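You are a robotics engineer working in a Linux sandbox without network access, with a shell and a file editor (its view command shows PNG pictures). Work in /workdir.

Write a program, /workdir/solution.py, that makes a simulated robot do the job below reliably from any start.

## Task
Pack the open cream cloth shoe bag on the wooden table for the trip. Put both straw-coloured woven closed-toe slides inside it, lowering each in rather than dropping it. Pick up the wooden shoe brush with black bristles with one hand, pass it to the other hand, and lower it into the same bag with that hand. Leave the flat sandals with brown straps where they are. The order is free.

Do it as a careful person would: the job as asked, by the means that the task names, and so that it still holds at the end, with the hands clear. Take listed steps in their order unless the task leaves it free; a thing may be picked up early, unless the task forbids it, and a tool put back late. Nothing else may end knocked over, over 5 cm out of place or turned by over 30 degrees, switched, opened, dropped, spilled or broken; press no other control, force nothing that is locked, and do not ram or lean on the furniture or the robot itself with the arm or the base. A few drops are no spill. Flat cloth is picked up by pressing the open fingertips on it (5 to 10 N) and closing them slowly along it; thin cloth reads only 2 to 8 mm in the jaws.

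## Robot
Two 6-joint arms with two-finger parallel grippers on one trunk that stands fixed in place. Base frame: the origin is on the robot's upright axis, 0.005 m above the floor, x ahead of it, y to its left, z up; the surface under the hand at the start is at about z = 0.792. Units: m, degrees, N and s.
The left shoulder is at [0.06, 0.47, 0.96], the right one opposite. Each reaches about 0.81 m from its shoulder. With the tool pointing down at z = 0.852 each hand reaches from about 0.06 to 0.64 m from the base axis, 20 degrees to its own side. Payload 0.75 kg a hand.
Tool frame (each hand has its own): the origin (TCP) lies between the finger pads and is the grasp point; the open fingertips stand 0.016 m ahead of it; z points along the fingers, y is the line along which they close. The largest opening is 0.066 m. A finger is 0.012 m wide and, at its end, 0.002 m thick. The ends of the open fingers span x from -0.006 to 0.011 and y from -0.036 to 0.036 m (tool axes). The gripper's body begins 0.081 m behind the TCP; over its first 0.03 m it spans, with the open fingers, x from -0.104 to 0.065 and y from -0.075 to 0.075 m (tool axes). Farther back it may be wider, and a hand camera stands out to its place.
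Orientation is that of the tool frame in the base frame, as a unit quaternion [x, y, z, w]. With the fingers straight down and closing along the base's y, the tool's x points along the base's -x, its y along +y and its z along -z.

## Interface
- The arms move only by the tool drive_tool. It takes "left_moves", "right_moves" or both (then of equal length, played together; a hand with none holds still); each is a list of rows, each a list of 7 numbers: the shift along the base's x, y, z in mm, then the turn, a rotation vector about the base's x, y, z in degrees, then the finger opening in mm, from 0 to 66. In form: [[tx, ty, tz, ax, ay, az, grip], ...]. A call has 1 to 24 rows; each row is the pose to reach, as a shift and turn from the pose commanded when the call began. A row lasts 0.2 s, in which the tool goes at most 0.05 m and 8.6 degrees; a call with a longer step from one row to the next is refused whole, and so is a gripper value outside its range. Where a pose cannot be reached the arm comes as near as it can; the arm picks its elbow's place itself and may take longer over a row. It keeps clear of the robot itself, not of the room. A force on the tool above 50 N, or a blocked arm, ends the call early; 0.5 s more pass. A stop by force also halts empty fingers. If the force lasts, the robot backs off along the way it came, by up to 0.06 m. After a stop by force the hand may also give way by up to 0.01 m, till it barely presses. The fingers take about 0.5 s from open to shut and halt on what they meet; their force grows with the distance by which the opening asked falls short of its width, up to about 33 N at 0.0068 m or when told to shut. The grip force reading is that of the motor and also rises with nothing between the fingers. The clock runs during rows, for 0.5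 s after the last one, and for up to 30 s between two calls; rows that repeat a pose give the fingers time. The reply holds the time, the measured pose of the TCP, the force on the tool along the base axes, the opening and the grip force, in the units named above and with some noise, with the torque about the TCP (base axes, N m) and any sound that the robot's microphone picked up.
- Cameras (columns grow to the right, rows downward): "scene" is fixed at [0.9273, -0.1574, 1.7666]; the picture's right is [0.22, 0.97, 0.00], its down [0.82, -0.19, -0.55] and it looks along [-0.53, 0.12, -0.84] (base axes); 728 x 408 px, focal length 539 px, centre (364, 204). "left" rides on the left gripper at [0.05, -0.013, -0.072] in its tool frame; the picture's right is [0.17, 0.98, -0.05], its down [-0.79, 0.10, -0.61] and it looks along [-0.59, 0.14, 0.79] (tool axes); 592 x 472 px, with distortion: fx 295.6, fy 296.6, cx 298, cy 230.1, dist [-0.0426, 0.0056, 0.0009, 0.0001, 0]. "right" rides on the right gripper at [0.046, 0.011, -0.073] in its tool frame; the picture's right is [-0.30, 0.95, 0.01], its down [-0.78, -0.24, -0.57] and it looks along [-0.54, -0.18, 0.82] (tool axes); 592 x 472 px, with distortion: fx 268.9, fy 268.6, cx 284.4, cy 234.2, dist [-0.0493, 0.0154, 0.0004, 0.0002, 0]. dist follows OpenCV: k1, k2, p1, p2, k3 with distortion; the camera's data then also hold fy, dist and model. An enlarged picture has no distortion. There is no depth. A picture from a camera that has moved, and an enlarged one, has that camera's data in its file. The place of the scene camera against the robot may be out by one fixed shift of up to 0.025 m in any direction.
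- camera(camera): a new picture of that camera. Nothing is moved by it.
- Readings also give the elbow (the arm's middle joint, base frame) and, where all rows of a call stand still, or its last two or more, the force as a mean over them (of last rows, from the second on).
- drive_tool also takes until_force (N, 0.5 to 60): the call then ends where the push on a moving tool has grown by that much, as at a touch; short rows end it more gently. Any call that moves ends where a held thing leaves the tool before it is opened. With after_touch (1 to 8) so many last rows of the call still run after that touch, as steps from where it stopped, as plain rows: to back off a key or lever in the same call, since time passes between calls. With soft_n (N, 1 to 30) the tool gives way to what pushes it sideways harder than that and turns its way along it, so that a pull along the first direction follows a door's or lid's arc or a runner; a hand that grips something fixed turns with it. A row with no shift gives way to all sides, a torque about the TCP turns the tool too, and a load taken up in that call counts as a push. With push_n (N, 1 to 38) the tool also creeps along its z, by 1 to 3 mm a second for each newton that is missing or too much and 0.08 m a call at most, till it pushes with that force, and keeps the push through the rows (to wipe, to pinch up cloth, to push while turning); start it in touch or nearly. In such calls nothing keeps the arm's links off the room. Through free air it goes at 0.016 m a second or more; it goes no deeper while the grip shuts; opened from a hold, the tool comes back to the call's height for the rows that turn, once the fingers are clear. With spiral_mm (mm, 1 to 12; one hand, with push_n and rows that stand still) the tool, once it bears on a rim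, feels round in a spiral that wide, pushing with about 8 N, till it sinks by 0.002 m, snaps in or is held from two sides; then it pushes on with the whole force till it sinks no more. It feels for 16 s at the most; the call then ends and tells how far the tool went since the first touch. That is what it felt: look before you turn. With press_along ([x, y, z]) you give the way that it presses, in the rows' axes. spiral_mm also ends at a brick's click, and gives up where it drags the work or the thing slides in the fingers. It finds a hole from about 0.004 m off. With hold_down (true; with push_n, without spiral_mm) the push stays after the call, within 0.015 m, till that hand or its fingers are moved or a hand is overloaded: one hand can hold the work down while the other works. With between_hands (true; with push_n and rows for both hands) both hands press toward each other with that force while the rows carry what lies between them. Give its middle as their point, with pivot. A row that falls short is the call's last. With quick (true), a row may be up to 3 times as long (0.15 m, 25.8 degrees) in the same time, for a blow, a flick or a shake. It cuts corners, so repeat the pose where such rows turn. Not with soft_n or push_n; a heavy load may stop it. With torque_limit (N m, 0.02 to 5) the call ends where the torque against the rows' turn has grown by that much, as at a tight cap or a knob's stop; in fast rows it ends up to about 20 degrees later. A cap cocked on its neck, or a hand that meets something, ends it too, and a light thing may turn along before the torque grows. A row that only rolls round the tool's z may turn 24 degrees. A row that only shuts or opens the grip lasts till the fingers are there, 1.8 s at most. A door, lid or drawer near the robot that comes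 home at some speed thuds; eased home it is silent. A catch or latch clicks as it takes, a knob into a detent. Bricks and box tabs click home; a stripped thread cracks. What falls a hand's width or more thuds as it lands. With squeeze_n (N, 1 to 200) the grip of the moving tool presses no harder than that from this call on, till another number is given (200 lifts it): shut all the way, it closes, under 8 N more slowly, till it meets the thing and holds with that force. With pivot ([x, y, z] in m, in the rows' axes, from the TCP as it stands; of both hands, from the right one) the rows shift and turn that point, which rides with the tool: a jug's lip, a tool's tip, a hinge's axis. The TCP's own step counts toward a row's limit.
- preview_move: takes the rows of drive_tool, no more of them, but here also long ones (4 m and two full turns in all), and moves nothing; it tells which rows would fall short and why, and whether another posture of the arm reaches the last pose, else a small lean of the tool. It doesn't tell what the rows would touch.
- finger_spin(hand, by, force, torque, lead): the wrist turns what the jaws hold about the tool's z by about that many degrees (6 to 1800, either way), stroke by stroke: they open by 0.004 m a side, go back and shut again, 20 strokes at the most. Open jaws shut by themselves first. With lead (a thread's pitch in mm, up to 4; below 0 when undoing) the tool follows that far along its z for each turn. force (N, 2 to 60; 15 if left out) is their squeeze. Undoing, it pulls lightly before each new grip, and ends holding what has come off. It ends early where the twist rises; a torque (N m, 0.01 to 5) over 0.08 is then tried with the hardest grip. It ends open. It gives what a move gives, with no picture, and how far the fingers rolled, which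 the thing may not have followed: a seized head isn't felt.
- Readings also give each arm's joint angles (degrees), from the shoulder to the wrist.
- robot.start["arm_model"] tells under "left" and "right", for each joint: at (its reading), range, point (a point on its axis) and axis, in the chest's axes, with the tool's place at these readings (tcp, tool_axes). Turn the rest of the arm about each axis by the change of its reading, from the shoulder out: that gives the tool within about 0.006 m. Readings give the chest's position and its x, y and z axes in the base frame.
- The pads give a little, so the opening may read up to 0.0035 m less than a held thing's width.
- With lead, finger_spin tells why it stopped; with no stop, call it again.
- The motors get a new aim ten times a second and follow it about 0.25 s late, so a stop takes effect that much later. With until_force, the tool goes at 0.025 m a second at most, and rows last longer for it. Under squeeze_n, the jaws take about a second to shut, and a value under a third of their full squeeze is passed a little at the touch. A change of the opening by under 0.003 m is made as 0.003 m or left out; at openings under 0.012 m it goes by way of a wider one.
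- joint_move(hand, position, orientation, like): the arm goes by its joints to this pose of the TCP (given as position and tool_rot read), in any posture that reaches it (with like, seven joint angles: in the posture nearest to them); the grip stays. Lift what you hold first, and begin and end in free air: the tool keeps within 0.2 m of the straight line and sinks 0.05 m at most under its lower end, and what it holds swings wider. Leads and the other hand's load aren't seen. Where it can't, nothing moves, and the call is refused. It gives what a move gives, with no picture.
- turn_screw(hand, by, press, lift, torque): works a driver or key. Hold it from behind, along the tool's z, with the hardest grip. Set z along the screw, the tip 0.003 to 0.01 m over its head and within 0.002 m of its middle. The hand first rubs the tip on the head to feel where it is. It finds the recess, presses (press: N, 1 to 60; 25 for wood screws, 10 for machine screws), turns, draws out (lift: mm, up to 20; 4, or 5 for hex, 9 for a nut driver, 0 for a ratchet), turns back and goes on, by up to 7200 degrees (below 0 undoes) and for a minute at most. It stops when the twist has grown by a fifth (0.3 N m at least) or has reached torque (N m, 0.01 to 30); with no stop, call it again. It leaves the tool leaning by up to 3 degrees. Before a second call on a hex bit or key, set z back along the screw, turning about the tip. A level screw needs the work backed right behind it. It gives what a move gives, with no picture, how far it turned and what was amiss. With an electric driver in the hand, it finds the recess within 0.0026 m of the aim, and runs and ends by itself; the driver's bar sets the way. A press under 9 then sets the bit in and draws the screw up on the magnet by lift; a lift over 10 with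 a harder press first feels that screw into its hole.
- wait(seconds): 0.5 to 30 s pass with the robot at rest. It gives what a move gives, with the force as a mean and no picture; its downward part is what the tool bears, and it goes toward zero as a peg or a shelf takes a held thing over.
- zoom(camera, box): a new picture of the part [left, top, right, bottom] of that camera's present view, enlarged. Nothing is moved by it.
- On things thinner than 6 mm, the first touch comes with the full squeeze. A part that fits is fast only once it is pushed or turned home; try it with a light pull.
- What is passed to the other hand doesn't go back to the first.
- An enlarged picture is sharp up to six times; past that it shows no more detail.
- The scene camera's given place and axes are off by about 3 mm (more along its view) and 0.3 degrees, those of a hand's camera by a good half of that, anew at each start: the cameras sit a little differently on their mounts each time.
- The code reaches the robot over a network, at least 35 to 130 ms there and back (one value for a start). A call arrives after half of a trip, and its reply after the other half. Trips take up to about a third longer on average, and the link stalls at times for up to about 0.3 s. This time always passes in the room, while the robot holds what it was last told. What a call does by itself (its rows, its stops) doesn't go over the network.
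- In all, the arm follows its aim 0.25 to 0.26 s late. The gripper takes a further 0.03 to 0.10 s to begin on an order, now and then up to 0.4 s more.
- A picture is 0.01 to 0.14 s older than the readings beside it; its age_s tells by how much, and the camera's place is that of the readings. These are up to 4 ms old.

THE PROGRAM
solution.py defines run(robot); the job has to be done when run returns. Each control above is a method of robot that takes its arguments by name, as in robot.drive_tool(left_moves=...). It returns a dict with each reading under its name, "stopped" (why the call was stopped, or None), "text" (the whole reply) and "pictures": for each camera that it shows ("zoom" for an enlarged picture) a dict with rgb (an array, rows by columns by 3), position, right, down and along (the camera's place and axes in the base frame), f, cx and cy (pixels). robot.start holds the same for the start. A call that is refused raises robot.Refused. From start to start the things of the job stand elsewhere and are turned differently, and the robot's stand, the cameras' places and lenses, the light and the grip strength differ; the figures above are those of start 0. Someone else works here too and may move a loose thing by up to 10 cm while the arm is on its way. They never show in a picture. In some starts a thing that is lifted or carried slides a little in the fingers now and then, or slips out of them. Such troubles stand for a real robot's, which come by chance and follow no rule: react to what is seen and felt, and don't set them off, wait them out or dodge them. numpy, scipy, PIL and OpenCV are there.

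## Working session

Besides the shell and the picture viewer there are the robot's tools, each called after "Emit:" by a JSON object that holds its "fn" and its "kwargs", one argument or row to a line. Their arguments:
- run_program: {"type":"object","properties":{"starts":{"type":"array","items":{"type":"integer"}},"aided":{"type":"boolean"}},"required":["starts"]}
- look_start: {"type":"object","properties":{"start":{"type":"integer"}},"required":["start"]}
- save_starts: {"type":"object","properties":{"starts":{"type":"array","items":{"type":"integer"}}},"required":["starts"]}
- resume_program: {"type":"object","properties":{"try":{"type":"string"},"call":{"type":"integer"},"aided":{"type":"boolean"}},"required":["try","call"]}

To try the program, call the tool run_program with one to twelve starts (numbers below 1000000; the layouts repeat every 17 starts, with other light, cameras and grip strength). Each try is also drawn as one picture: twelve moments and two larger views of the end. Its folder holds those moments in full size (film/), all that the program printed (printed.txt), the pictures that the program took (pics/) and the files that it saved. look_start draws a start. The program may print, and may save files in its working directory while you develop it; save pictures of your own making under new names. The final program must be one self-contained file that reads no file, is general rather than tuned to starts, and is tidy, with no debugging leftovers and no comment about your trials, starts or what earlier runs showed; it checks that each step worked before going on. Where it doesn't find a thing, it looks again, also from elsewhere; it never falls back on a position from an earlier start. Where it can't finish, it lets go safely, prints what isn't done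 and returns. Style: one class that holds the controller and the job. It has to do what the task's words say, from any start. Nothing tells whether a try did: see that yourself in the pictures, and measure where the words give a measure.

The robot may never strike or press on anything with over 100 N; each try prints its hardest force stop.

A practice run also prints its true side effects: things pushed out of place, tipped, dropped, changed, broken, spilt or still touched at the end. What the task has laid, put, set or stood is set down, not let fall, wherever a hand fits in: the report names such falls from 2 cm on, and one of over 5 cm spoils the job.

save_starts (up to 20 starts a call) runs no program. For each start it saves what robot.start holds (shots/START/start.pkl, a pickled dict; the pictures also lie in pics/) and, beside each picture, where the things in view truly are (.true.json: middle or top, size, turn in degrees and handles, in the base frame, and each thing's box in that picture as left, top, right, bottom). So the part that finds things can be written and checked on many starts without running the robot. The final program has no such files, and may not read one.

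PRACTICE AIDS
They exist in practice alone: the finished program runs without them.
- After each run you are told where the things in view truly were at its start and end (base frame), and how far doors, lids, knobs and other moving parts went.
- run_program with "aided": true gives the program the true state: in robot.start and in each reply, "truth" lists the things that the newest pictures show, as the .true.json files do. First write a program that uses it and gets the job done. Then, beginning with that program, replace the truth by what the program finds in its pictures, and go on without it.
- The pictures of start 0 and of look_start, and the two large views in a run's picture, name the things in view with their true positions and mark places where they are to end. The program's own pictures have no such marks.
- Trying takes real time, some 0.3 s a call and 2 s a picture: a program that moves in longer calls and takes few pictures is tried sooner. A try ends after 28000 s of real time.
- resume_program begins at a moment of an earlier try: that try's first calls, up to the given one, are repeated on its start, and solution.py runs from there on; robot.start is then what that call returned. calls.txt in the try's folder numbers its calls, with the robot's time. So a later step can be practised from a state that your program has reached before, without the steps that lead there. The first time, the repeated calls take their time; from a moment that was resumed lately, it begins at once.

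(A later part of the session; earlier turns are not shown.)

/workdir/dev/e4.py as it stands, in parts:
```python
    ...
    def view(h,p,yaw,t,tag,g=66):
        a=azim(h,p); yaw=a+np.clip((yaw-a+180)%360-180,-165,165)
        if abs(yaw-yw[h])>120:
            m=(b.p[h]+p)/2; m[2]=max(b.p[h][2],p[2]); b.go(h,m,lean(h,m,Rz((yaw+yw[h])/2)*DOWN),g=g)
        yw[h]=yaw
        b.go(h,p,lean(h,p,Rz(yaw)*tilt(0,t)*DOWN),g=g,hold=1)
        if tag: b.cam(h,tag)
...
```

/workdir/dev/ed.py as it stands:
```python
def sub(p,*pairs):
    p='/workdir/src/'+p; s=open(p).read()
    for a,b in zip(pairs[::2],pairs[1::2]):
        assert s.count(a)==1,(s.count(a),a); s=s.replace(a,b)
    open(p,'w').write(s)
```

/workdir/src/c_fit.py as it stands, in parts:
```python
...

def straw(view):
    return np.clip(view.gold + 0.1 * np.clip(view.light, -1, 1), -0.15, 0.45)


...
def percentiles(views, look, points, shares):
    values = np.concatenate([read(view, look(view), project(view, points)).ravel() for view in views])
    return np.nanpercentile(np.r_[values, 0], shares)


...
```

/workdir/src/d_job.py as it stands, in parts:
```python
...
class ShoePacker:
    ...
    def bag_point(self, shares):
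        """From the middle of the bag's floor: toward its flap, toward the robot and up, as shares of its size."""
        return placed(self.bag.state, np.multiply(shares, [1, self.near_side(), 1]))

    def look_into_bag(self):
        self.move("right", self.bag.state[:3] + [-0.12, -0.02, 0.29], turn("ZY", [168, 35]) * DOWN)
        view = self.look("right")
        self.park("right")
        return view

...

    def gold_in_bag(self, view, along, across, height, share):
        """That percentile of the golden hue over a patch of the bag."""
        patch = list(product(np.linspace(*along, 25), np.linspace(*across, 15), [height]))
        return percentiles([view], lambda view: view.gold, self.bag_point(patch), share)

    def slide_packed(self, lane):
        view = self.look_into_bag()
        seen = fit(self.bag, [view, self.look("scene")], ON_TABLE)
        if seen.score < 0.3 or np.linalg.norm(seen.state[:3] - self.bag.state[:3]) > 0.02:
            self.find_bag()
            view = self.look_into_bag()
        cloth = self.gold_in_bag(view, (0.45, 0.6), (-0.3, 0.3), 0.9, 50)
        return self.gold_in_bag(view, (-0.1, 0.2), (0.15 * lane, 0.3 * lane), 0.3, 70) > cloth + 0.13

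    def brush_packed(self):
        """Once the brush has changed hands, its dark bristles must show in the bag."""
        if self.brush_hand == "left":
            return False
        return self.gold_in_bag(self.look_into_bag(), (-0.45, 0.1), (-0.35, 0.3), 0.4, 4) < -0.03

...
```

```bash
cd /workdir; cat dev/debug.py; cat dev/ed.py; cat dev/d21.py; cat dev/tr.py; cat dev/ends.py; cat dev/bagpics.py
```

```text
import pickle, traceback
_AM={'left': {'at': [31.85, 5.98, 0.0, 80.6, -0.02, 94.19, 31.81], 'range': [[-175.0, 175.0], [-104.0, 70.0], [0.0, 0.0], [2.0, 178.0], [-175.0, 175.0], [-105.0, 126.0], [-175.0, 175.0]], 'point': [[0.06, 0.47, -0.0481], [0.06, 0.47, 0.0], [0.06, 0.47, 0.0], [0.1368, 0.4223, 0.2922], [0.3064, 0.3169, 0.3041], [0.3912, 0.2642, 0.3101], [0.39, 0.265, 0.2054]], 'axis': [[0.0, 0.0, -1.0], [0.5277, 0.8494, 0.0], [0.0, 0.0, 0.0], [0.5277, 0.8494, 0.0], [-0.8479, 0.5268, -0.0597], [0.5277, 0.8494, 0.0003], [0.0112, -0.0073, 0.9999]], 'slides': [False, False, False, False, False, False, False], 'tcp': [0.389, 0.2657, 0.1104], 'tool_axes': [[-0.9999, -0.0001, 0.0105], [0.0, 1.0, 0.0073], [-0.0105, 0.0073, -0.9999]]}, 'right': {'at': [61.22, 23.15, 0.0, 55.64, 0.05, 102.08, 61.11], 'range': [[-175.0, 175.0], [-104.0, 70.0], [0.0, 0.0], [2.0, 178.0], [-175.0, 175.0], [-105.0, 126.0], [-175.0, 175.0]], 'point': [[0.06, -0.47, -0.048], [0.06, -0.47, 0.0], [0.06, -0.47, 0.0], [0.1431, -0.3186, 0.2524], [0.2376, -0.1467, 0.2913], [0.2848, -0.0607, 0.3107], [0.284, -0.062, 0.206]], 'axis': [[0.0, 0.0, 1.0], [-0.8765, 0.4814, 0.0], [0.0, 0.0, 0.0], [-0.8765, 0.4814, 0.0], [0.4722, 0.8598, 0.1943], [-0.8766, 0.4812, 0.0009], [-0.0081, -0.0129, -0.9999]], 'slides': [False, False, False, False, False, False, False], 'tcp': [0.2833, -0.0632, 0.111], 'tool_axes':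 [[-1.0, -0.0013, 0.0074], [-0.0014, 0.9999, -0.0129], [-0.0073, -0.0129, -0.9999]]}}
class Spy:
    def __init__(s, robot):
        s.r=robot; s.start=dict(robot.start); s.start.setdefault('arm_model',_AM); s.Refused=robot.Refused; s.T={}; s.n=0; s.f=open('trace.txt','w'); s.keep(robot.start)
    def keep(s,o):
        for t in o.get('truth',[]) or []: s.T[t['name']]=t
    def log(s,*a): print(*a,file=s.f,flush=True)
    def __getattr__(s,k):
        def call(**kw):
            o=getattr(s.r,k)(**kw); s.n+=1; s.keep(o)
            if k=='drive_tool':
                h='left' if 'left_moves' in kw else 'right'
                s.log(f'   #{s.n}',h[0],'t',o['time_s'],o[h+'_position'],'F',o[h+'_contact_force'],'gap',o[h+'_finger_gap'],'q',[round(x) for x in o[h+'_joint angles']],o['stopped'] or '',[o[x] for x in o if 'sound' in x] or '', 'SHORT' if 'short' in o['text'] else '')
                if o['stopped'] or 'short' in o['text']: s.log(o['text'][-200:].replace('\n',' | '))
            else: s.log(f'   #{s.n}',k,kw,[(t['name'][:7],t['centre'],t.get('yaw'),t.get('tilt')) for t in o.get('truth',[]) or [] if t['name'].startswith(('left w','right w','shoe br'))])
            return o
        return call
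def _wrap(name):
    f=getattr(ShoePacker,name)
    def g(self,*a,**k):
        d=lambda x: f'{x.name}{x.state.round(3).tolist()} s{x.score:.2f}' if hasattr(x,'mesh') else (str(x.round(3)) if isinstance(x,np.ndarray) else (str(x) if isinstance(x,(str,int,float)) else '.'))
        if name!='move': self.robot.log(name,*[d(x) for x in a])
        r=f(self,*a,**k)
        if name=='move':
            p,R=self.pose(a[0]); self.robot.log('      err',((p-a[1])*1000).round(),'tilt',round(float(np.degrees(np.arccos(-R.apply(UP)[2])))),(R*a[2].inv()).as_rotvec(degrees=True).round() if len(a)>2 else '')
        elif name=='search': self.robot.log('  ->',*[d(x) for x in r[0]])
        elif name=='align': self.robot.log('  ->',r,len(a[1].ties[0]),self.error[a[0]][0].round(1),(self.error[a[0]][1]*1000).round())
        elif name=='measure_table': self.robot.log('  -> table',self.table,{h:o.round(1).tolist() for h,o in self.offsets.items()})
        elif name=='carry':
            if a[0] in self.held: self.robot.log('  ->',d(self.carried(a[0])))
            if FILM and a[0]=='right':
                u=project(self.scene,self.bag.state[:3]+[0,0,.06]); w=self.scene.lens[0,0]*.28/sight(self.scene,self.bag.state[:3])[2]
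                y1=min(408,u[1]+w*.6); self.robot.zoom(camera='scene',box=[int(max(0,u[0]-w)),int(max(0,y1-1.2*w)),int(min(728,u[0]+w)),int(y1)])
        elif hasattr(r,'mesh') or isinstance(r,(bool,np.bool_,np.ndarray,np.floating)): self.robot.log('  ->',d(r) if not isinstance(r,(np.bool_,np.floating)) else r)
        if hasattr(r,'rgb') and name=='picture': r.n=self.robot.n; r.T=dict(self.robot.T); r.name=a[0]; r.q=self.now.get(a[0]+'_joint angles'); r.held={h:self.carried(h).state.copy() for h in self.held}; self.robot.views.append(r)
        return r
    setattr(ShoePacker,name,g)
for _n in [n for n in vars(ShoePacker) if not n.startswith('_') and n not in('error_at','path','reading','pose','as_read','leant','drive','jacobian','travel','near_side','bag_point','stand','tour','laid_out','free_spot','look','in_bag','inside','grasp_pose','carried','strain','run','persist','park','rise','note_hold','grip')]: _wrap(_n)
def run(robot):
    spy=Spy(robot); spy.views=[]; job=ShoePacker(spy)
    try: job.run()
    finally:
        for v in spy.views:
            for k in('light','red','yellow','gold','bare','grain','ties'): v.__dict__.pop(k,None)
        pickle.dump(dict(views=spy.views,table=job.table,bag=job.bag and job.bag.state),open('views.pkl','wb'))
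def sub(p,*pairs):
    p='/workdir/src/'+p; s=open(p).read()
    for a,b in zip(pairs[::2],pairs[1::2]):
        assert s.count(a)==1,(s.count(a),a); s=s.replace(a,b)
    open(p,'w').write(s)
from shape import *
for d in sorted(glob.glob('/workdir/runs/'+sys.argv[1])):
    R=pickle.load(open(d+'/views.pkl','rb')); z=R['table']; bag=R['bag']; j=ShoePacker.__new__(ShoePacker); j.bag=SimpleNamespace(state=bag); o=''
    for v in R['views']:
        if v.name=='right' and np.linalg.norm(v.pivot-bag[:3]-[-.13,-.01,.29])<.05 and v.axes[0,1]<-.5:
            grade_colours(v,z,v.wood); c=j.gold_in_bag(v,(0.45, 0.6), (-0.3, 0.3), 0.9, 50)
            o+=' | %.2f %.2f b%.2f'%(*[j.gold_in_bag(v, (-0.1, 0.2), (0.15 * l, 0.3 * l), 0.3, 70)-c for l in(1,-1)],j.gold_in_bag(v,(-0.45, 0.1), (-0.35, 0.3), 0.4, 4))
    print(d[-7:],o)
"""tr.py run from to [v] : compact trace between call numbers"""
import sys,re,glob
d=glob.glob(f'/workdir/runs/{sys.argv[1]}')[0]; a,b=int(sys.argv[2]),int(sys.argv[3]); v=sys.argv[4] if len(sys.argv)>4 else ''
n=0; last={}
for l in open(d+'/trace.txt'):
    l=l.rstrip(); m=re.match(r'\s+#(\d+)',l)
    if m: n=int(m[1])
    if ' camera ' in l or ' zoom ' in l:
        T=eval(l[l.index('} [')+2:]); ch=[t for t in T if last.get(t[0])!=t]; last.update({t[0]:t for t in T})
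        l=f"  #{n} cam {l.split(chr(39))[3][0]} "+' '.join(f'{t[0][:6]}{t[1]}{t[2]:.0f}/{t[3]}' for t in ch)
        if not ch and 'c' not in v: continue
    if not a<=n<=b: continue
    if l.startswith(('align','look','picture','withdraw','osition','free_spot','watch')) or 'chest axes' in l: continue
    if l.startswith(('  -> True','      err')) and 'e' not in v: continue
    if re.match(r'\s+#\d+ [lr] t',l):
        if 'm' not in v and 'stopped' not in l and 'SHORT' not in l and "['" not in l: continue
        l=l.replace('stopped in ','STOP ')[:170]
    if l.startswith(('follow','check_packed')): l=l.split()[0]
    if l.startswith(('pick','close_on')): l=' '.join(l.split()[:2])
    l=re.sub(r'(slide|brush|bag)\[([^\]]*)\]',lambda m:m[1]+'['+' '.join(x if i<3 else f'{float(x):.0f}' for i,x in enumerate(m[2].split(', ')[:6]))+']',l).replace(', ',' ')
    print(l.strip() if l.startswith('  ->') else '\n'+l.strip(),end=' ')
print()
import sys,glob,cv2
from mont import mont
ims=[];lab=[]
for d in sorted(glob.glob(f'/workdir/runs/{sys.argv[1]}_*')):
    for c in('right','scene'):
        f=sorted(glob.glob(f'{d}/pics/*_{c}.png'))[-1]; im=cv2.imread(f); ims.append(cv2.resize(im[:340] if c=='right' else im,(592,340))); lab.append(d.split('_')[-1])
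cv2.imwrite('/tmp/a.jpg',mont(ims,4 if len(ims)>6 else 2,.8 if len(ims)>6 else 1.2,lab))
"""bagpics.py pattern [which] : in-bag views"""
from shape import *
ims=[];lab=[]
for d in sorted(glob.glob('/workdir/runs/'+sys.argv[1])):
    R=pickle.load(open(d+'/views.pkl','rb')); z=R['table']; bag=R['bag']
    V=[v for v in R['views'] if v.name=='right' and np.linalg.norm(v.pivot-bag[:3]-[-.13,-.01,.29])<.07]
    for v in (V if len(sys.argv)<3 else V[-1:]): ims.append(v.rgb[:330,:520,::-1]); lab.append(d.split('_')[-1]+f' {v.n}')
cv2.imwrite('/tmp/a.jpg',mont(ims,4,.7,lab))
```

```bash
cd /workdir/dev; python - <<'E'
from ed import sub
sub('d_job.py','''    def gold_in_bag(self, view, along, across, height, share):
        """That percentile of the golden hue over a patch of the bag."""
        patch = list(product(np.linspace(*along, 25), np.linspace(*across, 15), [height]))
        return percentiles([view], lambda view: view.gold, self.bag_point(patch), share)
''','''    def colour_in_bag(self, view, look, along, across, height, share):
        """That percentile of a look over a patch of the bag."""
        patch = list(product(np.linspace(*along, 25), np.linspace(*across, 15), [height]))
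        return percentiles([view], look, self.bag_point(patch), share)
''','''        cloth = self.gold_in_bag(view, (0.45, 0.6), (-0.3, 0.3), 0.9, 50)
        return self.gold_in_bag(view, (-0.1, 0.2), (0.15 * lane, 0.3 * lane), 0.3, 70) > cloth + 0.13
''','''        cloth = self.colour_in_bag(view, golden, (0.45, 0.6), (-0.3, 0.3), 0.9, 50)
        return self.colour_in_bag(view, golden, (-0.1, 0.2), (0.15 * lane, 0.3 * lane), 0.3, 70) > cloth + 0.14
''','''self.gold_in_bag(self.look_into_bag(), (-0.45, 0.1), (-0.35, 0.3), 0.4, 4) < -0.03''','''self.colour_in_bag(self.look_into_bag(), straw, (-0.45, 0.1), (-0.35, 0.3), 0.4, 4) < -0.05''')
sub('c_fit.py','''def straw(view):''','''def golden(view):
    return view.gold


def straw(view):''')
E
sed -i 's/j.gold_in_bag(v,(0.45/j.colour_in_bag(v,golden,(0.45/; s/j.gold_in_bag(v, (-0.1/j.colour_in_bag(v,golden, (-0.1/; s/j.gold_in_bag(v,(-0.45/j.colour_in_bag(v,straw,(-0.45/' d21.py; sh build.sh film; python d21.py '017_*'
```

```text
start10  | 0.04 -0.02 b0.23 | 0.04 0.37 b0.25 | 0.35 0.37 b0.24
start11  | 0.08 -0.02 b0.01 | 0.09 0.53 b0.09
start12  | 0.02 -0.01 b0.16 | 0.02 0.23 b0.17 | 0.22 0.26 b0.13 | 0.21 0.25 b-0.15
start13  | 0.02 0.00 b0.22 | 0.02 0.27 b0.23 | 0.24 0.28 b0.23 | 0.25 0.27 b-0.15
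start15  | 0.05 0.00 b0.12
start16  | 0.03 -0.01 b0.25 | 0.03 0.34 b0.25 | 0.33 0.34 b0.21 | 0.32 0.33 b-0.15
_start2  | 0.02 0.01 b0.25 | -0.00 0.32 b0.23 | 0.11 -0.19 b0.23
_start3  | 0.01 -0.01 b0.11 | 0.01 0.44 b0.12 | 0.33 0.44 b0.12 | 0.32 0.43 b-0.15
_start4  | 0.05 -0.02 b0.21 | 0.04 0.34 b0.21 | 0.32 0.35 b0.20 | 0.33 0.35 b-0.15
_start5  | 0.03 -0.01 b0.23 | 0.03 0.26 b0.26 | 0.26 0.27 b0.17 | 0.25 0.26 b-0.11
_start6  | 0.06 -0.02 b0.17 | 0.05 0.42 b0.19 | 0.38 0.43 b0.18 | 0.39 0.42 b-0.15
_start7  | 0.02 -0.02 b0.22 | -0.06 0.24 b0.23 | 0.27 0.28 b0.16 | 0.26 0.28 b-0.12
```

Emit:
{"fn": "run_program", "kwargs": {
  "starts": [2,7,10,11,15,8,9,16,1,0,3,14],
  "aided": true
}}

```text
start 2: the program did not end by itself; ended at 408 s after 186 calls; force stops 0; side effects: the hand isn't clear of slide r; shoe brush lies mostly off the cloth; picture: runs/021_start2/film.png
truly, at the start (base frame, m): left woven slide middle [0.428, -0.164, 0.747], turned -60.0 degrees; shoe bag middle [0.622, -0.063, 0.751]; right woven slide middle [0.335, 0.173, 0.747], turned 57.0 degrees; shoe brush middle [0.534, 0.323, 0.739], turned -7.0 degrees; lid middle [0.644, 0.473, 0.854], turned -127.0 degrees; deodorant can middle [0.644, 0.473, 0.791], turned -127.0 degrees
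truly, at the end (base frame, m): left woven slide middle [0.582, -0.154, 0.747], turned 96.0 degrees; shoe bag middle [0.621, -0.063, 0.751]; right woven slide middle [0.67, -0.141, 0.751], turned 97.0 degrees; shoe brush middle [0.534, 0.323, 0.739], turned -7.0 degrees; wash case lid middle [0.827, -0.084, 0.797], turned to -0.0 degrees (shut 0.0, open 110.0); wash case middle [0.83, -0.084, 0.752], turned -97.0 degrees; left sandal plait middle [0.596, -0.382, 0.731], its own corners [[0.596, -0.437, 0.73], [0.612, -0.435, 0.73], [0.604, -0.382, 0.73], [0.589, -0.384, 0.73]], 77% lying open; left braided sandal middle [0.64, -0.406, 0.731], turned 8.0 degrees; left sandal inner strap middle [0.664, -0.423, 0.742], its own corners [[0.706, -0.418, 0.74], [0.704, -0.41, 0.74], [0.625, -0.427, 0.729], [0.627, -0.435, 0.729]], 100% lying open; right sandal inner strap middle [0.672, -0.507, 0.742], its own corners [[0.714, -0.513, 0.74], [0.714, -0.505, 0.74], [0.633, -0.501, 0.729], [0.633, -0.509, 0.729]], 100% lying open; right braided sandal middle [0.651, -0.528, 0.731], turned 1.0 degrees; parcel scale middle [0.884, -0.541, 0.727], turned -99.0 degrees
truly, parts that move: wash case lid turns from 0 (shut) to 110 (open) degrees: -0 at the start, -0 to -0 on the way, -0 at the end; parcel scale tare button slides from 0 (shut) to 2 (open) mm: -0 at the start, -0 to -0 on the way, -0 at the end
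While packing the second slide: the slide is no longer where it was

start 7: the program did not end by itself; ended at 360 s after 167 calls; force stops 0; side effects: slide l lies mostly off the cloth; slide r lies mostly off the cloth; shoe brush lies mostly off the cloth; picture: runs/021_start7/film.png
truly, at the start (base frame, m): left woven slide middle [0.33, -0.062, 0.75], turned 173.0 degrees; shoe bag middle [0.578, -0.029, 0.752]; right woven slide middle [0.229, 0.146, 0.75], turned 94.0 degrees; shoe brush middle [0.454, 0.355, 0.738], turned -63.0 degrees
truly, at the end (base frame, m): left woven slide middle [0.33, -0.062, 0.75], turned 173.0 degrees; shoe bag middle [0.578, -0.029, 0.752]; right woven slide middle [0.229, 0.146, 0.75], turned 94.0 degrees; shoe brush middle [0.454, 0.355, 0.738], turned -63.0 degrees; travel bottle cap middle [0.548, 0.549, 0.817], turned -166.0 degrees; lid middle [0.619, 0.426, 0.857], turned 109.0 degrees; left sandal plait middle [0.527, -0.351, 0.732], its own corners [[0.523, -0.407, 0.73], [0.539, -0.406, 0.73], [0.535, -0.351, 0.73], [0.519, -0.352, 0.73]], 77% lying open; travel bottle middle [0.548, 0.549, 0.769], turned -166.0 degrees; right sandal plait middle [0.529, -0.532, 0.732], its own corners [[0.54, -0.476, 0.73], [0.524, -0.475, 0.73], [0.521, -0.53, 0.73], [0.537, -0.531, 0.73]], 75% lying open; deodorant can middle [0.619, 0.426, 0.793], turned 109.0 degrees
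truly, parts that move: wash case lid turns from 0 (shut) to 110 (open) degrees: -0 at the start, -0 to -0 on the way, -0 at the end
While packing the first slide: the right hand does not get to the slide
While packing the first slide: the right hand does not get to the slide
While packing the first slide: the right hand does not get to the slide

start 10: the program ran to its end; ended at 1122 s after 487 calls; force stops 0; side effects: none; picture: runs/021_start10/film.png
truly, at the start (base frame, m): left woven slide middle [0.33, -0.329, 0.763], turned 93.0 degrees; shoe bag middle [0.596, -0.085, 0.768]; right woven slide middle [0.336, 0.225, 0.763], turned -99.0 degrees; shoe brush middle [0.542, 0.28, 0.754], turned 79.0 degrees
truly, at the end (base frame, m): left woven slide middle [0.543, -0.175, 0.763], turned 86.0 degrees; shoe bag middle [0.594, -0.086, 0.768]; right woven slide middle [0.629, -0.178, 0.763], turned 86.0 degrees; shoe brush middle [0.586, -0.255, 0.774], turned -6.0 degrees; box of gauze pads middle [0.329, -0.618, 0.786], turned -177.0 degrees; left sandal plait middle [0.516, -0.403, 0.748], its own corners [[0.507, -0.459, 0.746], [0.523, -0.459, 0.746], [0.524, -0.404, 0.746], [0.508, -0.404, 0.746]], 77% lying open; right sandal plait middle [0.502, -0.584, 0.748], its own corners [[0.518, -0.529, 0.746], [0.502, -0.527, 0.746], [0.494, -0.581, 0.746], [0.51, -0.584, 0.746]], 75% lying open; face water bottle cap middle [0.665, 0.415, 0.896], turned 34.0 degrees; left sandal inner strap middle [0.578, -0.456, 0.759], its own corners [[0.621, -0.458, 0.757], [0.621, -0.449, 0.757], [0.538, -0.453, 0.745], [0.538, -0.462, 0.745]], 100% lying open
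truly, parts that move: wash case lid turns from 0 (shut) to 110 (open) degrees: -0 at the start, -0 to -0 on the way, -0 at the end; parcel scale tare button slides from 0 (shut) to 2 (open) mm: -0 at the start, -0 to -0 on the way, -0 at the end
While packing the first slide: the slide is not in the right hand
While packing the brush: the brush is not in the left hand
While packing the brush: no brush is seen on the table
While packing the brush: no brush is seen on the table
While packing the brush: no brush is seen on the table
Not done: packing the brush

start 11: the program did not end by itself; ended at 363 s after 161 calls; force stops 0; side effects: slide l lies mostly off the cloth; shoe brush lies mostly off the cloth; picture: runs/021_start11/film.png
truly, at the start (base frame, m): left woven slide middle [0.394, -0.445, 0.838], turned -102.0 degrees; shoe bag middle [0.678, -0.135, 0.843]; right woven slide middle [0.402, -0.045, 0.838], turned 147.0 degrees; shoe brush middle [0.682, 0.268, 0.828], turned 47.0 degrees
truly, at the end (base frame, m): left woven slide middle [0.394, -0.445, 0.838], turned -102.0 degrees; shoe bag middle [0.675, -0.137, 0.843]; right woven slide middle [0.628, -0.24, 0.838], turned 92.0 degrees; shoe brush middle [0.682, 0.268, 0.828], turned 47.0 degrees; left sandal plait middle [0.631, -0.49, 0.821], its own corners [[0.627, -0.551, 0.819], [0.645, -0.55, 0.819], [0.64, -0.49, 0.819], [0.622, -0.491, 0.819]], 77% lying open; left braided sandal middle [0.678, -0.519, 0.821], turned 5.0 degrees; left sandal outer strap middle [0.703, -0.503, 0.822], its own corners [[0.748, -0.523, 0.831], [0.751, -0.514, 0.831], [0.657, -0.483, 0.818], [0.654, -0.492, 0.818]], 100% lying open; left sandal inner strap middle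 [0.704, -0.539, 0.834], its own corners [[0.751, -0.536, 0.831], [0.75, -0.527, 0.831], [0.66, -0.541, 0.818], [0.662, -0.551, 0.818]], 100% lying open; right sandal inner strap middle [0.708, -0.634, 0.834], its own corners [[0.754, -0.644, 0.831], [0.755, -0.634, 0.831], [0.665, -0.625, 0.818], [0.664, -0.634, 0.818]], 100% lying open; right sandal plait middle [0.638, -0.688, 0.821], its own corners [[0.648, -0.627, 0.819], [0.631, -0.626, 0.819], [0.629, -0.686, 0.819], [0.646, -0.687, 0.819]], 75% lying open
truly, parts that move: wash case lid turns from 0 (shut) to 110 (open) degrees: -0 at the start, -0 to -0 on the way, -0 at the end
While packing the second slide: the slide is no longer where it was

start 15: the program ran to its end; ended at 591 s after 266 calls; force stops 1, the hardest at 50 N; side effects: none; picture: runs/021_start15/film.png
truly, at the start (base frame, m): left woven slide middle [0.297, -0.325, 0.82], turned -94.0 degrees; shoe bag middle [0.677, -0.18, 0.822]; right woven slide middle [0.403, -0.014, 0.82], turned -127.0 degrees; shoe brush middle [0.596, 0.25, 0.807], turned 146.0 degrees
truly, at the end (base frame, m): left woven slide middle [0.621, -0.268, 0.82], turned 82.0 degrees; shoe bag middle [0.675, -0.179, 0.821]; right woven slide middle [0.715, -0.274, 0.82], turned 82.0 degrees; shoe brush middle [0.659, -0.361, 0.83], turned 0.0 degrees
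truly, parts that move: wash case lid turns from 0 (shut) to 110 (open) degrees: -0 at the start, -0 to -0 on the way, -0 at the end
While packing the second slide: the slide is not in the right hand

start 8: the program ran to its end; ended at 575 s after 262 calls; force stops 0; side effects: none; picture: runs/021_start8/film.png
truly, at the start (base frame, m): left woven slide middle [0.431, -0.422, 0.837], turned -78.0 degrees; shoe bag middle [0.724, -0.156, 0.841]; right woven slide middle [0.44, -0.124, 0.837], turned -103.0 degrees; shoe brush middle [0.597, 0.23, 0.827], turned 59.0 degrees
truly, at the end (base frame, m): left woven slide middle [0.678, -0.258, 0.837], turned 92.0 degrees; shoe bag middle [0.714, -0.16, 0.841]; right woven slide middle [0.777, -0.251, 0.837], turned 94.0 degrees; shoe brush middle [0.75, -0.346, 0.85], turned 0.0 degrees; lid middle [0.535, -0.642, 1.03], turned -130.0 degrees; trinket box lid middle [0.607, 0.481, 0.889], turned 159.0 degrees; water bottle middle [0.535, -0.642, 0.919], turned -130.0 degrees
truly, parts that move: wash case lid turns from 0 (shut) to 110 (open) degrees: -0 at the start, -0 to -0 on the way, -0 at the end

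start 9: the program did not end by itself; ended at 519 s after 246 calls; force stops 0; side effects: shoe brush lies mostly off the cloth; picture: runs/021_start9/film.png
truly, at the start (base frame, m): left woven slide middle [0.45, -0.285, 0.821], turned 5.0 degrees; shoe bag middle [0.695, -0.122, 0.825]; right woven slide middle [0.444, 0.172, 0.821], turned -79.0 degrees; shoe brush middle [0.657, 0.212, 0.809], turned 26.0 degrees
truly, at the end (base frame, m): left woven slide middle [0.652, -0.222, 0.821], turned 95.0 degrees; shoe bag middle [0.694, -0.123, 0.825]; right woven slide middle [0.749, -0.219, 0.821], turned 95.0 degrees; shoe brush middle [0.367, -0.002, 0.809], turned 88.0 degrees
truly, parts that move: wash case lid turns from 0 (shut) to 110 (open) degrees: -0 at the start, -0 to -0 on the way, -0 at the end

start 16: the program ran to its end; ended at 603 s after 282 calls; force stops 0; side effects: none; picture: runs/021_start16/film.png
truly, at the start (base frame, m): left woven slide middle [0.453, -0.184, 0.833], turned 93.0 degrees; shoe bag middle [0.709, -0.13, 0.836]; right woven slide middle [0.333, -0.043, 0.833], turned 84.0 degrees; shoe brush middle [0.592, 0.24, 0.822], turned 67.0 degrees
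truly, at the end (base frame, m): left woven slide middle [0.762, -0.222, 0.834], turned 96.0 degrees; shoe bag middle [0.706, -0.134, 0.835]; right woven slide middle [0.668, -0.23, 0.834], turned 94.0 degrees; shoe brush middle [0.737, -0.314, 0.846], turned 1.0 degrees
truly, parts that move: wash case lid turns from 0 (shut) to 110 (open) degrees: -0 at the start, -0 to -0 on the way, -0 at the end
While packing the first slide: the slide is no longer where it was

start 1: the program ran to its end; ended at 549 s after 249 calls; force stops 0; side effects: none; picture: runs/021_start1/film.png
truly, at the start (base frame, m): left woven slide middle [0.316, -0.109, 0.77], turned -33.0 degrees; shoe bag middle [0.569, -0.05, 0.771]; right woven slide middle [0.32, 0.059, 0.77], turned 170.0 degrees; shoe brush middle [0.497, 0.3, 0.758], turned -152.0 degrees
truly, at the end (base frame, m): left woven slide middle [0.516, -0.143, 0.77], turned 92.0 degrees; shoe bag middle [0.536, -0.05, 0.771]; right woven slide middle [0.593, -0.14, 0.775], turned 87.0 degrees; shoe brush middle [0.553, -0.217, 0.787], turned -30.0 degrees; left sandal plait middle [0.524, -0.375, 0.751], its own corners [[0.52, -0.431, 0.75], [0.536, -0.43, 0.75], [0.532, -0.375, 0.75], [0.515, -0.376, 0.75]], 77% lying open; right sandal plait middle [0.528, -0.556, 0.751], its own corners [[0.539, -0.5, 0.75], [0.522, -0.499, 0.75], [0.52, -0.554, 0.75], [0.536, -0.555, 0.75]], 75% lying open; left sandal inner strap middle [0.59, -0.42, 0.763], its own corners [[0.633, -0.418, 0.76], [0.632, -0.41, 0.76], [0.55, -0.422, 0.748], [0.552, -0.431, 0.748]], 100% lying open
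truly, parts that move: wash case lid turns from 0 (shut) to 110 (open) degrees: -0 at the start, -0 to -0 on the way, -0 at the end

start 0: the program did not end by itself; ended at 402 s after 180 calls; force stops 0; side effects: shoe brush lies mostly off the cloth; picture: runs/021_start0/film.png
truly, at the start (base frame, m): left woven slide middle [0.367, -0.362, 0.822], turned -48.0 degrees; shoe bag middle [0.671, -0.094, 0.827]; right woven slide middle [0.407, 0.032, 0.822], turned 152.0 degrees; shoe brush middle [0.558, 0.292, 0.813], turned 75.0 degrees
truly, at the end (base frame, m): left woven slide middle [0.618, -0.187, 0.822], turned 87.0 degrees; shoe bag middle [0.669, -0.094, 0.827]; right woven slide middle [0.712, -0.194, 0.822], turned 85.0 degrees; shoe brush middle [0.558, 0.292, 0.813], turned 75.0 degrees
truly, parts that move: wash case lid turns from 0 (shut) to 110 (open) degrees: -0 at the start, -0 to -0 on the way, -0 at the end

start 3: the program ran to its end; ended at 1417 s after 534 calls; force stops 0; side effects: slide l lies mostly off the cloth; picture: runs/021_start3/film.png
truly, at the start (base frame, m): left woven slide middle [0.353, -0.303, 0.828], turned -118.0 degrees; shoe bag middle [0.658, -0.066, 0.83]; right woven slide middle [0.415, 0.229, 0.828], turned 101.0 degrees; shoe brush middle [0.693, 0.325, 0.816], turned 43.0 degrees
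truly, at the end (base frame, m): left woven slide middle [0.353, -0.303, 0.828], turned -118.0 degrees; shoe bag middle [0.65, -0.065, 0.829]; right woven slide middle [0.606, -0.162, 0.828], turned 88.0 degrees; shoe brush middle [0.674, -0.247, 0.835], turned 0.0 degrees
truly, parts that move: wash case lid turns from 0 (shut) to 110 (open) degrees: -0 at the start, -0 to -0 on the way, -0 at the end
While packing the second slide: no slide is seen on the table
While packing the second slide: no slide is seen on the table
While packing the second slide: no slide is seen on the table
While packing the second slide: no slide is seen on the table
While packing the second slide: no slide is seen on the table
Not done: packing the second slide

start 14: the program ran to its end; ended at 556 s after 259 calls; force stops 0; side effects: none; picture: runs/021_start14/film.png
truly, at the start (base frame, m): left woven slide middle [0.373, -0.353, 0.83], turned 99.0 degrees; shoe bag middle [0.676, -0.126, 0.835]; right woven slide middle [0.297, 0.167, 0.83], turned -79.0 degrees; shoe brush middle [0.643, 0.212, 0.821], turned 3.0 degrees
truly, at the end (base frame, m): left woven slide middle [0.629, -0.227, 0.83], turned 95.0 degrees; shoe bag middle [0.671, -0.127, 0.835]; right woven slide middle [0.728, -0.218, 0.83], turned 95.0 degrees; shoe brush middle [0.689, -0.321, 0.841], turned -174.0 degrees
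truly, parts that move: wash case lid turns from 0 (shut) to 110 (open) degrees: -0 at the start, -0 to -0 on the way, -0 at the end
```

```bash
cd /workdir; for s in 2 7 11 9 0; do echo == $s; ls runs/021_start$s; tail -15 runs/021_start$s/printed.txt; tail -4 runs/021_start$s/trace.txt | cut -c1-200; done; nproc; free -g
```

```text
== 2
calls.txt
film
film.png
pics
printed.txt
solution.py
trace.txt
While packing the second slide: the slide is no longer where it was
  -> slide[0.667, -0.147, 0.736, 95.489, -0.151, -14.549, 0.256, 0.085, 0.059] s0.76
   #185 zoom {'camera': 'scene', 'box': [313, 229, 609, 408]} [('left wo', [0.582, -0.153, 0.747], 96.0, 0), ('right w', [0.661, -0.141, 0.764], 97.0, 10), ('shoe br', [0.534, 0.323, 0.739], -7.0, 0)]
let_go right
withdraw right
== 7
calls.txt
film
film.png
pics
printed.txt
solution.py
trace.txt
While packing the first slide: the right hand does not get to the slide
While packing the first slide: the right hand does not get to the slide
While packing the first slide: the right hand does not get to the slide
   #165 r t 357.4 [0.3858, -0.2013, 1.037] F [-11.7, -8.3, -5.9] gap 0.066 q [40, 12, 0, 80, -1, 88, 32]   
      err [ 1. -1. -2.] tilt 0 [-0.  0. -0.]
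picture right
   #166 camera {'camera': 'right'} [('left wo', [0.33, -0.062, 0.75], 173.0, 0), ('right w', [0.229, 0.146, 0.75], 94.0, 0), ('shoe br', [0.454, 0.355, 0.738], -63.0, 0)]
== 11
calls.txt
film
film.png
pics
printed.txt
solution.py
trace.txt
While packing the second slide: the slide is no longer where it was
  -> slide[0.39, -0.447, 0.81, 258.371, 0.0, 0.0, 0.268, 0.093, 0.066] s0.82
pick right slide[0.39, -0.447, 0.81, 258.371, 0.0, 0.0, 0.268, 0.093, 0.066] s0.82 .
   #160 r t 357.4 [0.2211, -0.2305, 1.126] F [-5.7, -9.9, -8.6] gap 0.0659 q [56, -12, 0, 91, -1, 101, 45]   
      err [-3.  5. -5.] tilt 2 [-1.  1.  1.]
== 9
calls.txt
film
film.png
pics
printed.txt
solution.py
trace.txt
   #245 r t 518.5 [0.2565, -0.4221, 1.126] F [11.4, 3.6, 9.0] gap 0.0657 q [15, -28, 0, 104, -1, 104, 2]   
      err [-3.  2.  2.] tilt 1 [ 1. -1. -0.]
picture scene
   #246 camera {'camera': 'scene'} [('left wo', [0.652, -0.222, 0.821], 95.0, 0), ('right w', [0.749, -0.219, 0.821], 95.0, 0), ('shoe br', [0.367, -0.002, 0.809], 88.0, 0)]
== 0
calls.txt
film
film.png
pics
printed.txt
solution.py
trace.txt
   #179 r t 401.7 [0.2608, -0.4198, 1.1258] F [10.3, 3.5, 7.7] gap 0.0654 q [14, -29, 0, 104, 0, 102, 2]   
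      err [-4. -0.  5.] tilt 1 [ 1. -1. -0.]
picture scene
   #180 camera {'camera': 'scene'} [('left wo', [0.618, -0.187, 0.822], 87.0, 0), ('right w', [0.712, -0.194, 0.822], 85.0, 0), ('shoe br', [0.558, 0.292, 0.813], 75.0, 0)]
2
               total        used        free      shared  buff/cache   available
Mem:               3           0           3           0           0           3
Swap:              0           0           0
```

```bash
cd /workdir; dmesg 2>/dev/null | tail -20; cat /sys/fs/cgroup/memory.events 2>/dev/null; cat /sys/fs/cgroup/memory.max /sys/fs/cgroup/memory.peak 2>/dev/null; free -m; tail -3 runs/021_start2/calls.txt | cut -c1-200; du -sh runs; df -h . | tail -1
```

```text
               total        used        free      shared  buff/cache   available
Mem:            3983         278        3780          13          96        3704
Swap:              0           0           0
184 406.0 s drive_tool
185 406.1 s zoom
186 407.6 s drive_tool
3.5G	runs
/dev/vda        252G  5.2G   77G   7% /
```

```bash
cd /workdir; grep -n -A1 "SHORT" runs/021_start7/trace.txt | cut -c1-330 | head -12; grep -n -B6 "#113 " runs/021_start7/trace.txt | cut -c1-200;  grep -h -A1 "SHORT" runs/021_*/trace.txt runs/017_*/trace.txt | cut -c1-300 | head -40
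```

```text
183:   #81 r t 190.5 [0.2535, 0.1281, 0.7758] F [-9.4, -27.6, 4.5] gap 0.042 q [74, 60, 0, 47, -7, 58, -11]   SHORT
184-body; short by 0.008 m and 0.0 degrees) | right joints allow a turn about the tool's z of: [130.0, 0.0] | chest position: [0.0, 0.0, 0.9602] | chest axes: [[1.0, 0.0, 0.0], [0.0, 1.0, 0.0], [0.0, 0.0, 1.0]]
--
186:   #82 r t 191.4 [0.2535, 0.1281, 0.7758] F [-7.0, -23.4, 5.6] gap 0.042 q [74, 60, 0, 47, -7, 58, -11]   SHORT
187-body; short by 0.011 m and 0.0 degrees) | right joints allow a turn about the tool's z of: [130.0, 0.0] | chest position: [0.0, 0.0, 0.9602] | chest axes: [[1.0, 0.0, 0.0], [0.0, 1.0, 0.0], [0.0, 0.0, 1.0]]
--
267:   #113 r t 253.0 [0.2543, 0.1286, 0.7763] F [-9.4, -29.9, 5.0] gap 0.042 q [74, 60, 0, 47, -8, 58, -11]   SHORT
268-body; short by 0.008 m and 0.0 degrees) | right joints allow a turn about the tool's z of: [130.0, 0.0] | chest position: [0.0, 0.0, 0.9602] | chest axes: [[1.0, 0.0, 0.0], [0.0, 1.0, 0.0], [0.0, 0.0, 1.0]]
--
270:   #114 r t 253.7 [0.2545, 0.129, 0.7763] F [-9.1, -30.5, 4.0] gap 0.042 q [74, 61, 0, 46, -8, 58, -11]   SHORT
271-body; short by 0.003 m and 0.0 degrees) | right joints allow a turn about the tool's z of: [130.0, 0.0] | chest position: [0.0, 0.0, 0.9602] | chest axes: [[1.0, 0.0, 0.0], [0.0, 1.0, 0.0], [0.0, 0.0, 1.0]]
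--
261-   #111 camera {'camera': 'right'} [('left wo', [0.33, -0.062, 0.75], 173.0, 0), ('right w', [0.229, 0.146, 0.75], 94.0, 0), ('shoe br', [0.454, 0.355, 0.738], -63.0, 0)]
262-follow slide[0.224, 0.147, 0.716, 93.923, 0.0, 0.0, 0.24, 0.086, 0.06] s1.00 . . 0.012
263-  -> slide[0.223, 0.148, 0.716, 94.078, 0.0, 0.0, 0.24, 0.086, 0.06] s1.00
264-close_on right slide[0.223, 0.148, 0.716, 94.078, 0.0, 0.0, 0.24, 0.086, 0.06] s1.00 .
265-   #112 r t 251.8 [0.2504, 0.1254, 0.7873] F [2.8, 5.9, 5.2] gap 0.042 q [74, 58, 0, 49, -8, 58, -11]   
266-      err [-1. -2. -1.] tilt 15 [-0.  0. -0.]
267:   #113 r t 253.0 [0.2543, 0.1286, 0.7763] F [-9.4, -29.9, 5.0] gap 0.042 q [74, 60, 0, 47, -8, 58, -11]   SHORT
   #81 r t 190.5 [0.2535, 0.1281, 0.7758] F [-9.4, -27.6, 4.5] gap 0.042 q [74, 60, 0, 47, -7, 58, -11]   SHORT
body; short by 0.008 m and 0.0 degrees) | right joints allow a turn about the tool's z of: [130.0, 0.0] | chest position: [0.0, 0.0, 0.9602] | chest axes: [[1.0, 0.0, 0.0], [0.0, 1.0, 0.0], [0.0, 0.0, 1.0]]
--
   #82 r t 191.4 [0.2535, 0.1281, 0.7758] F [-7.0, -23.4, 5.6] gap 0.042 q [74, 60, 0, 47, -7, 58, -11]   SHORT
body; short by 0.011 m and 0.0 degrees) | right joints allow a turn about the tool's z of: [130.0, 0.0] | chest position: [0.0, 0.0, 0.9602] | chest axes: [[1.0, 0.0, 0.0], [0.0, 1.0, 0.0], [0.0, 0.0, 1.0]]
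--
   #113 r t 253.0 [0.2543, 0.1286, 0.7763] F [-9.4, -29.9, 5.0] gap 0.042 q [74, 60, 0, 47, -8, 58, -11]   SHORT
body; short by 0.008 m and 0.0 degrees) | right joints allow a turn about the tool's z of: [130.0, 0.0] | chest position: [0.0, 0.0, 0.9602] | chest axes: [[1.0, 0.0, 0.0], [0.0, 1.0, 0.0], [0.0, 0.0, 1.0]]
--
   #114 r t 253.7 [0.2545, 0.129, 0.7763] F [-9.1, -30.5, 4.0] gap 0.042 q [74, 61, 0, 46, -8, 58, -11]   SHORT
body; short by 0.003 m and 0.0 degrees) | right joints allow a turn about the tool's z of: [130.0, 0.0] | chest position: [0.0, 0.0, 0.9602] | chest axes: [[1.0, 0.0, 0.0], [0.0, 1.0, 0.0], [0.0, 0.0, 1.0]]
--
   #145 r t 315.3 [0.2525, 0.1287, 0.7764] F [-9.5, -29.0, 4.0] gap 0.042 q [74, 60, 0, 47, -8, 58, -11]   SHORT
 body; short by 0.01 m and 0.0 degrees) | right joints allow a turn about the tool's z of: [130.0, 0.0] | chest position: [0.0, 0.0, 0.9602] | chest axes: [[1.0, 0.0, 0.0], [0.0, 1.0, 0.0], [0.0, 0.0, 1.0]]
--
   #146 r t 316.2 [0.2525, 0.1288, 0.7764] F [-9.7, -29.7, 4.8] gap 0.042 q [74, 60, 0, 47, -8, 58, -11]   SHORT
body; short by 0.011 m and 0.0 degrees) | right joints allow a turn about the tool's z of: [130.0, 0.0] | chest position: [0.0, 0.0, 0.9602] | chest axes: [[1.0, 0.0, 0.0], [0.0, 1.0, 0.0], [0.0, 0.0, 1.0]]
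--
   #51 r t 96.6 [0.3311, -0.0798, 0.7912] F [-5.1, -8.1, 4.9] gap 0.007 q [55, 27, 0, 118, -16, 1, -18]   SHORT
; short by 0.009 m and 0.0 degrees) | right joints allow a turn about the tool's z of: [210.0, -310.0] | chest position: [0.0, 0.0002, 0.96] | chest axes: [[1.0, 0.0, 0.0], [0.0, 1.0, 0.0], [0.0, 0.0, 1.0]]
--
   #86 r t 166.5 [0.2379, 0.0088, 0.7469] F [0.7, 2.1, 3.1] gap 0.0421 q [67, 58, 0, 58, 6, 78, 166]   SHORT
dy; short by 0.003 m and 0.0 degrees) | right joints allow a turn about the tool's z of: [0.0, 0.0] | chest position: [0.0001, -0.0, 0.9601] | chest axes: [[1.0, 0.0, 0.0], [0.0, 1.0, 0.0], [0.0, 0.0, 1.0]]
--
   #133 r t 273.9 [0.4156, -0.0138, 0.9831] F [-6.7, -10.3, -4.3] gap 0.0054 q [56, 56, 0, 15, -13, 105, -55]   SHORT
low a turn about the tool's z of: [230.0, -120.0] | chest position: [-0.0001, -0.0001, 0.9599] | chest axes: [[1.0, 0.0, -0.0001], [0.0, 1.0, 0.0], [0.0001, 0.0, 1.0]] | stops so far: 2, the hardest at 50 N
--
   #40 r t 66.3 [0.2547, 0.1308, 0.7765] F [-9.6, -29.8, 3.8] gap 0.042 q [74, 61, 0, 46, -7, 58, -11]   SHORT
body; short by 0.006 m and 0.0 degrees) | right joints allow a turn about the tool's z of: [140.0, 0.0] | chest position: [0.0, 0.0, 0.9602] | chest axes: [[1.0, 0.0, 0.0], [0.0, 1.0, 0.0], [0.0, 0.0, 1.0]]
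--
   #58 r t 96.9 [0.256, 0.1322, 0.775] F [-7.7, -25.8, 4.5] gap 0.042 q [74, 62, 0, 44, -7, 59, -11]   SHORT
s) | right joints allow a turn about the tool's z of: [140.0, 0.0] | chest position: [0.0, 0.0, 0.9602] | chest axes: [[1.0, 0.0, 0.0], [0.0, 1.0, 0.0], [0.0, 0.0, 1.0]] | stops so far: 1, the hardest at 50 N
```

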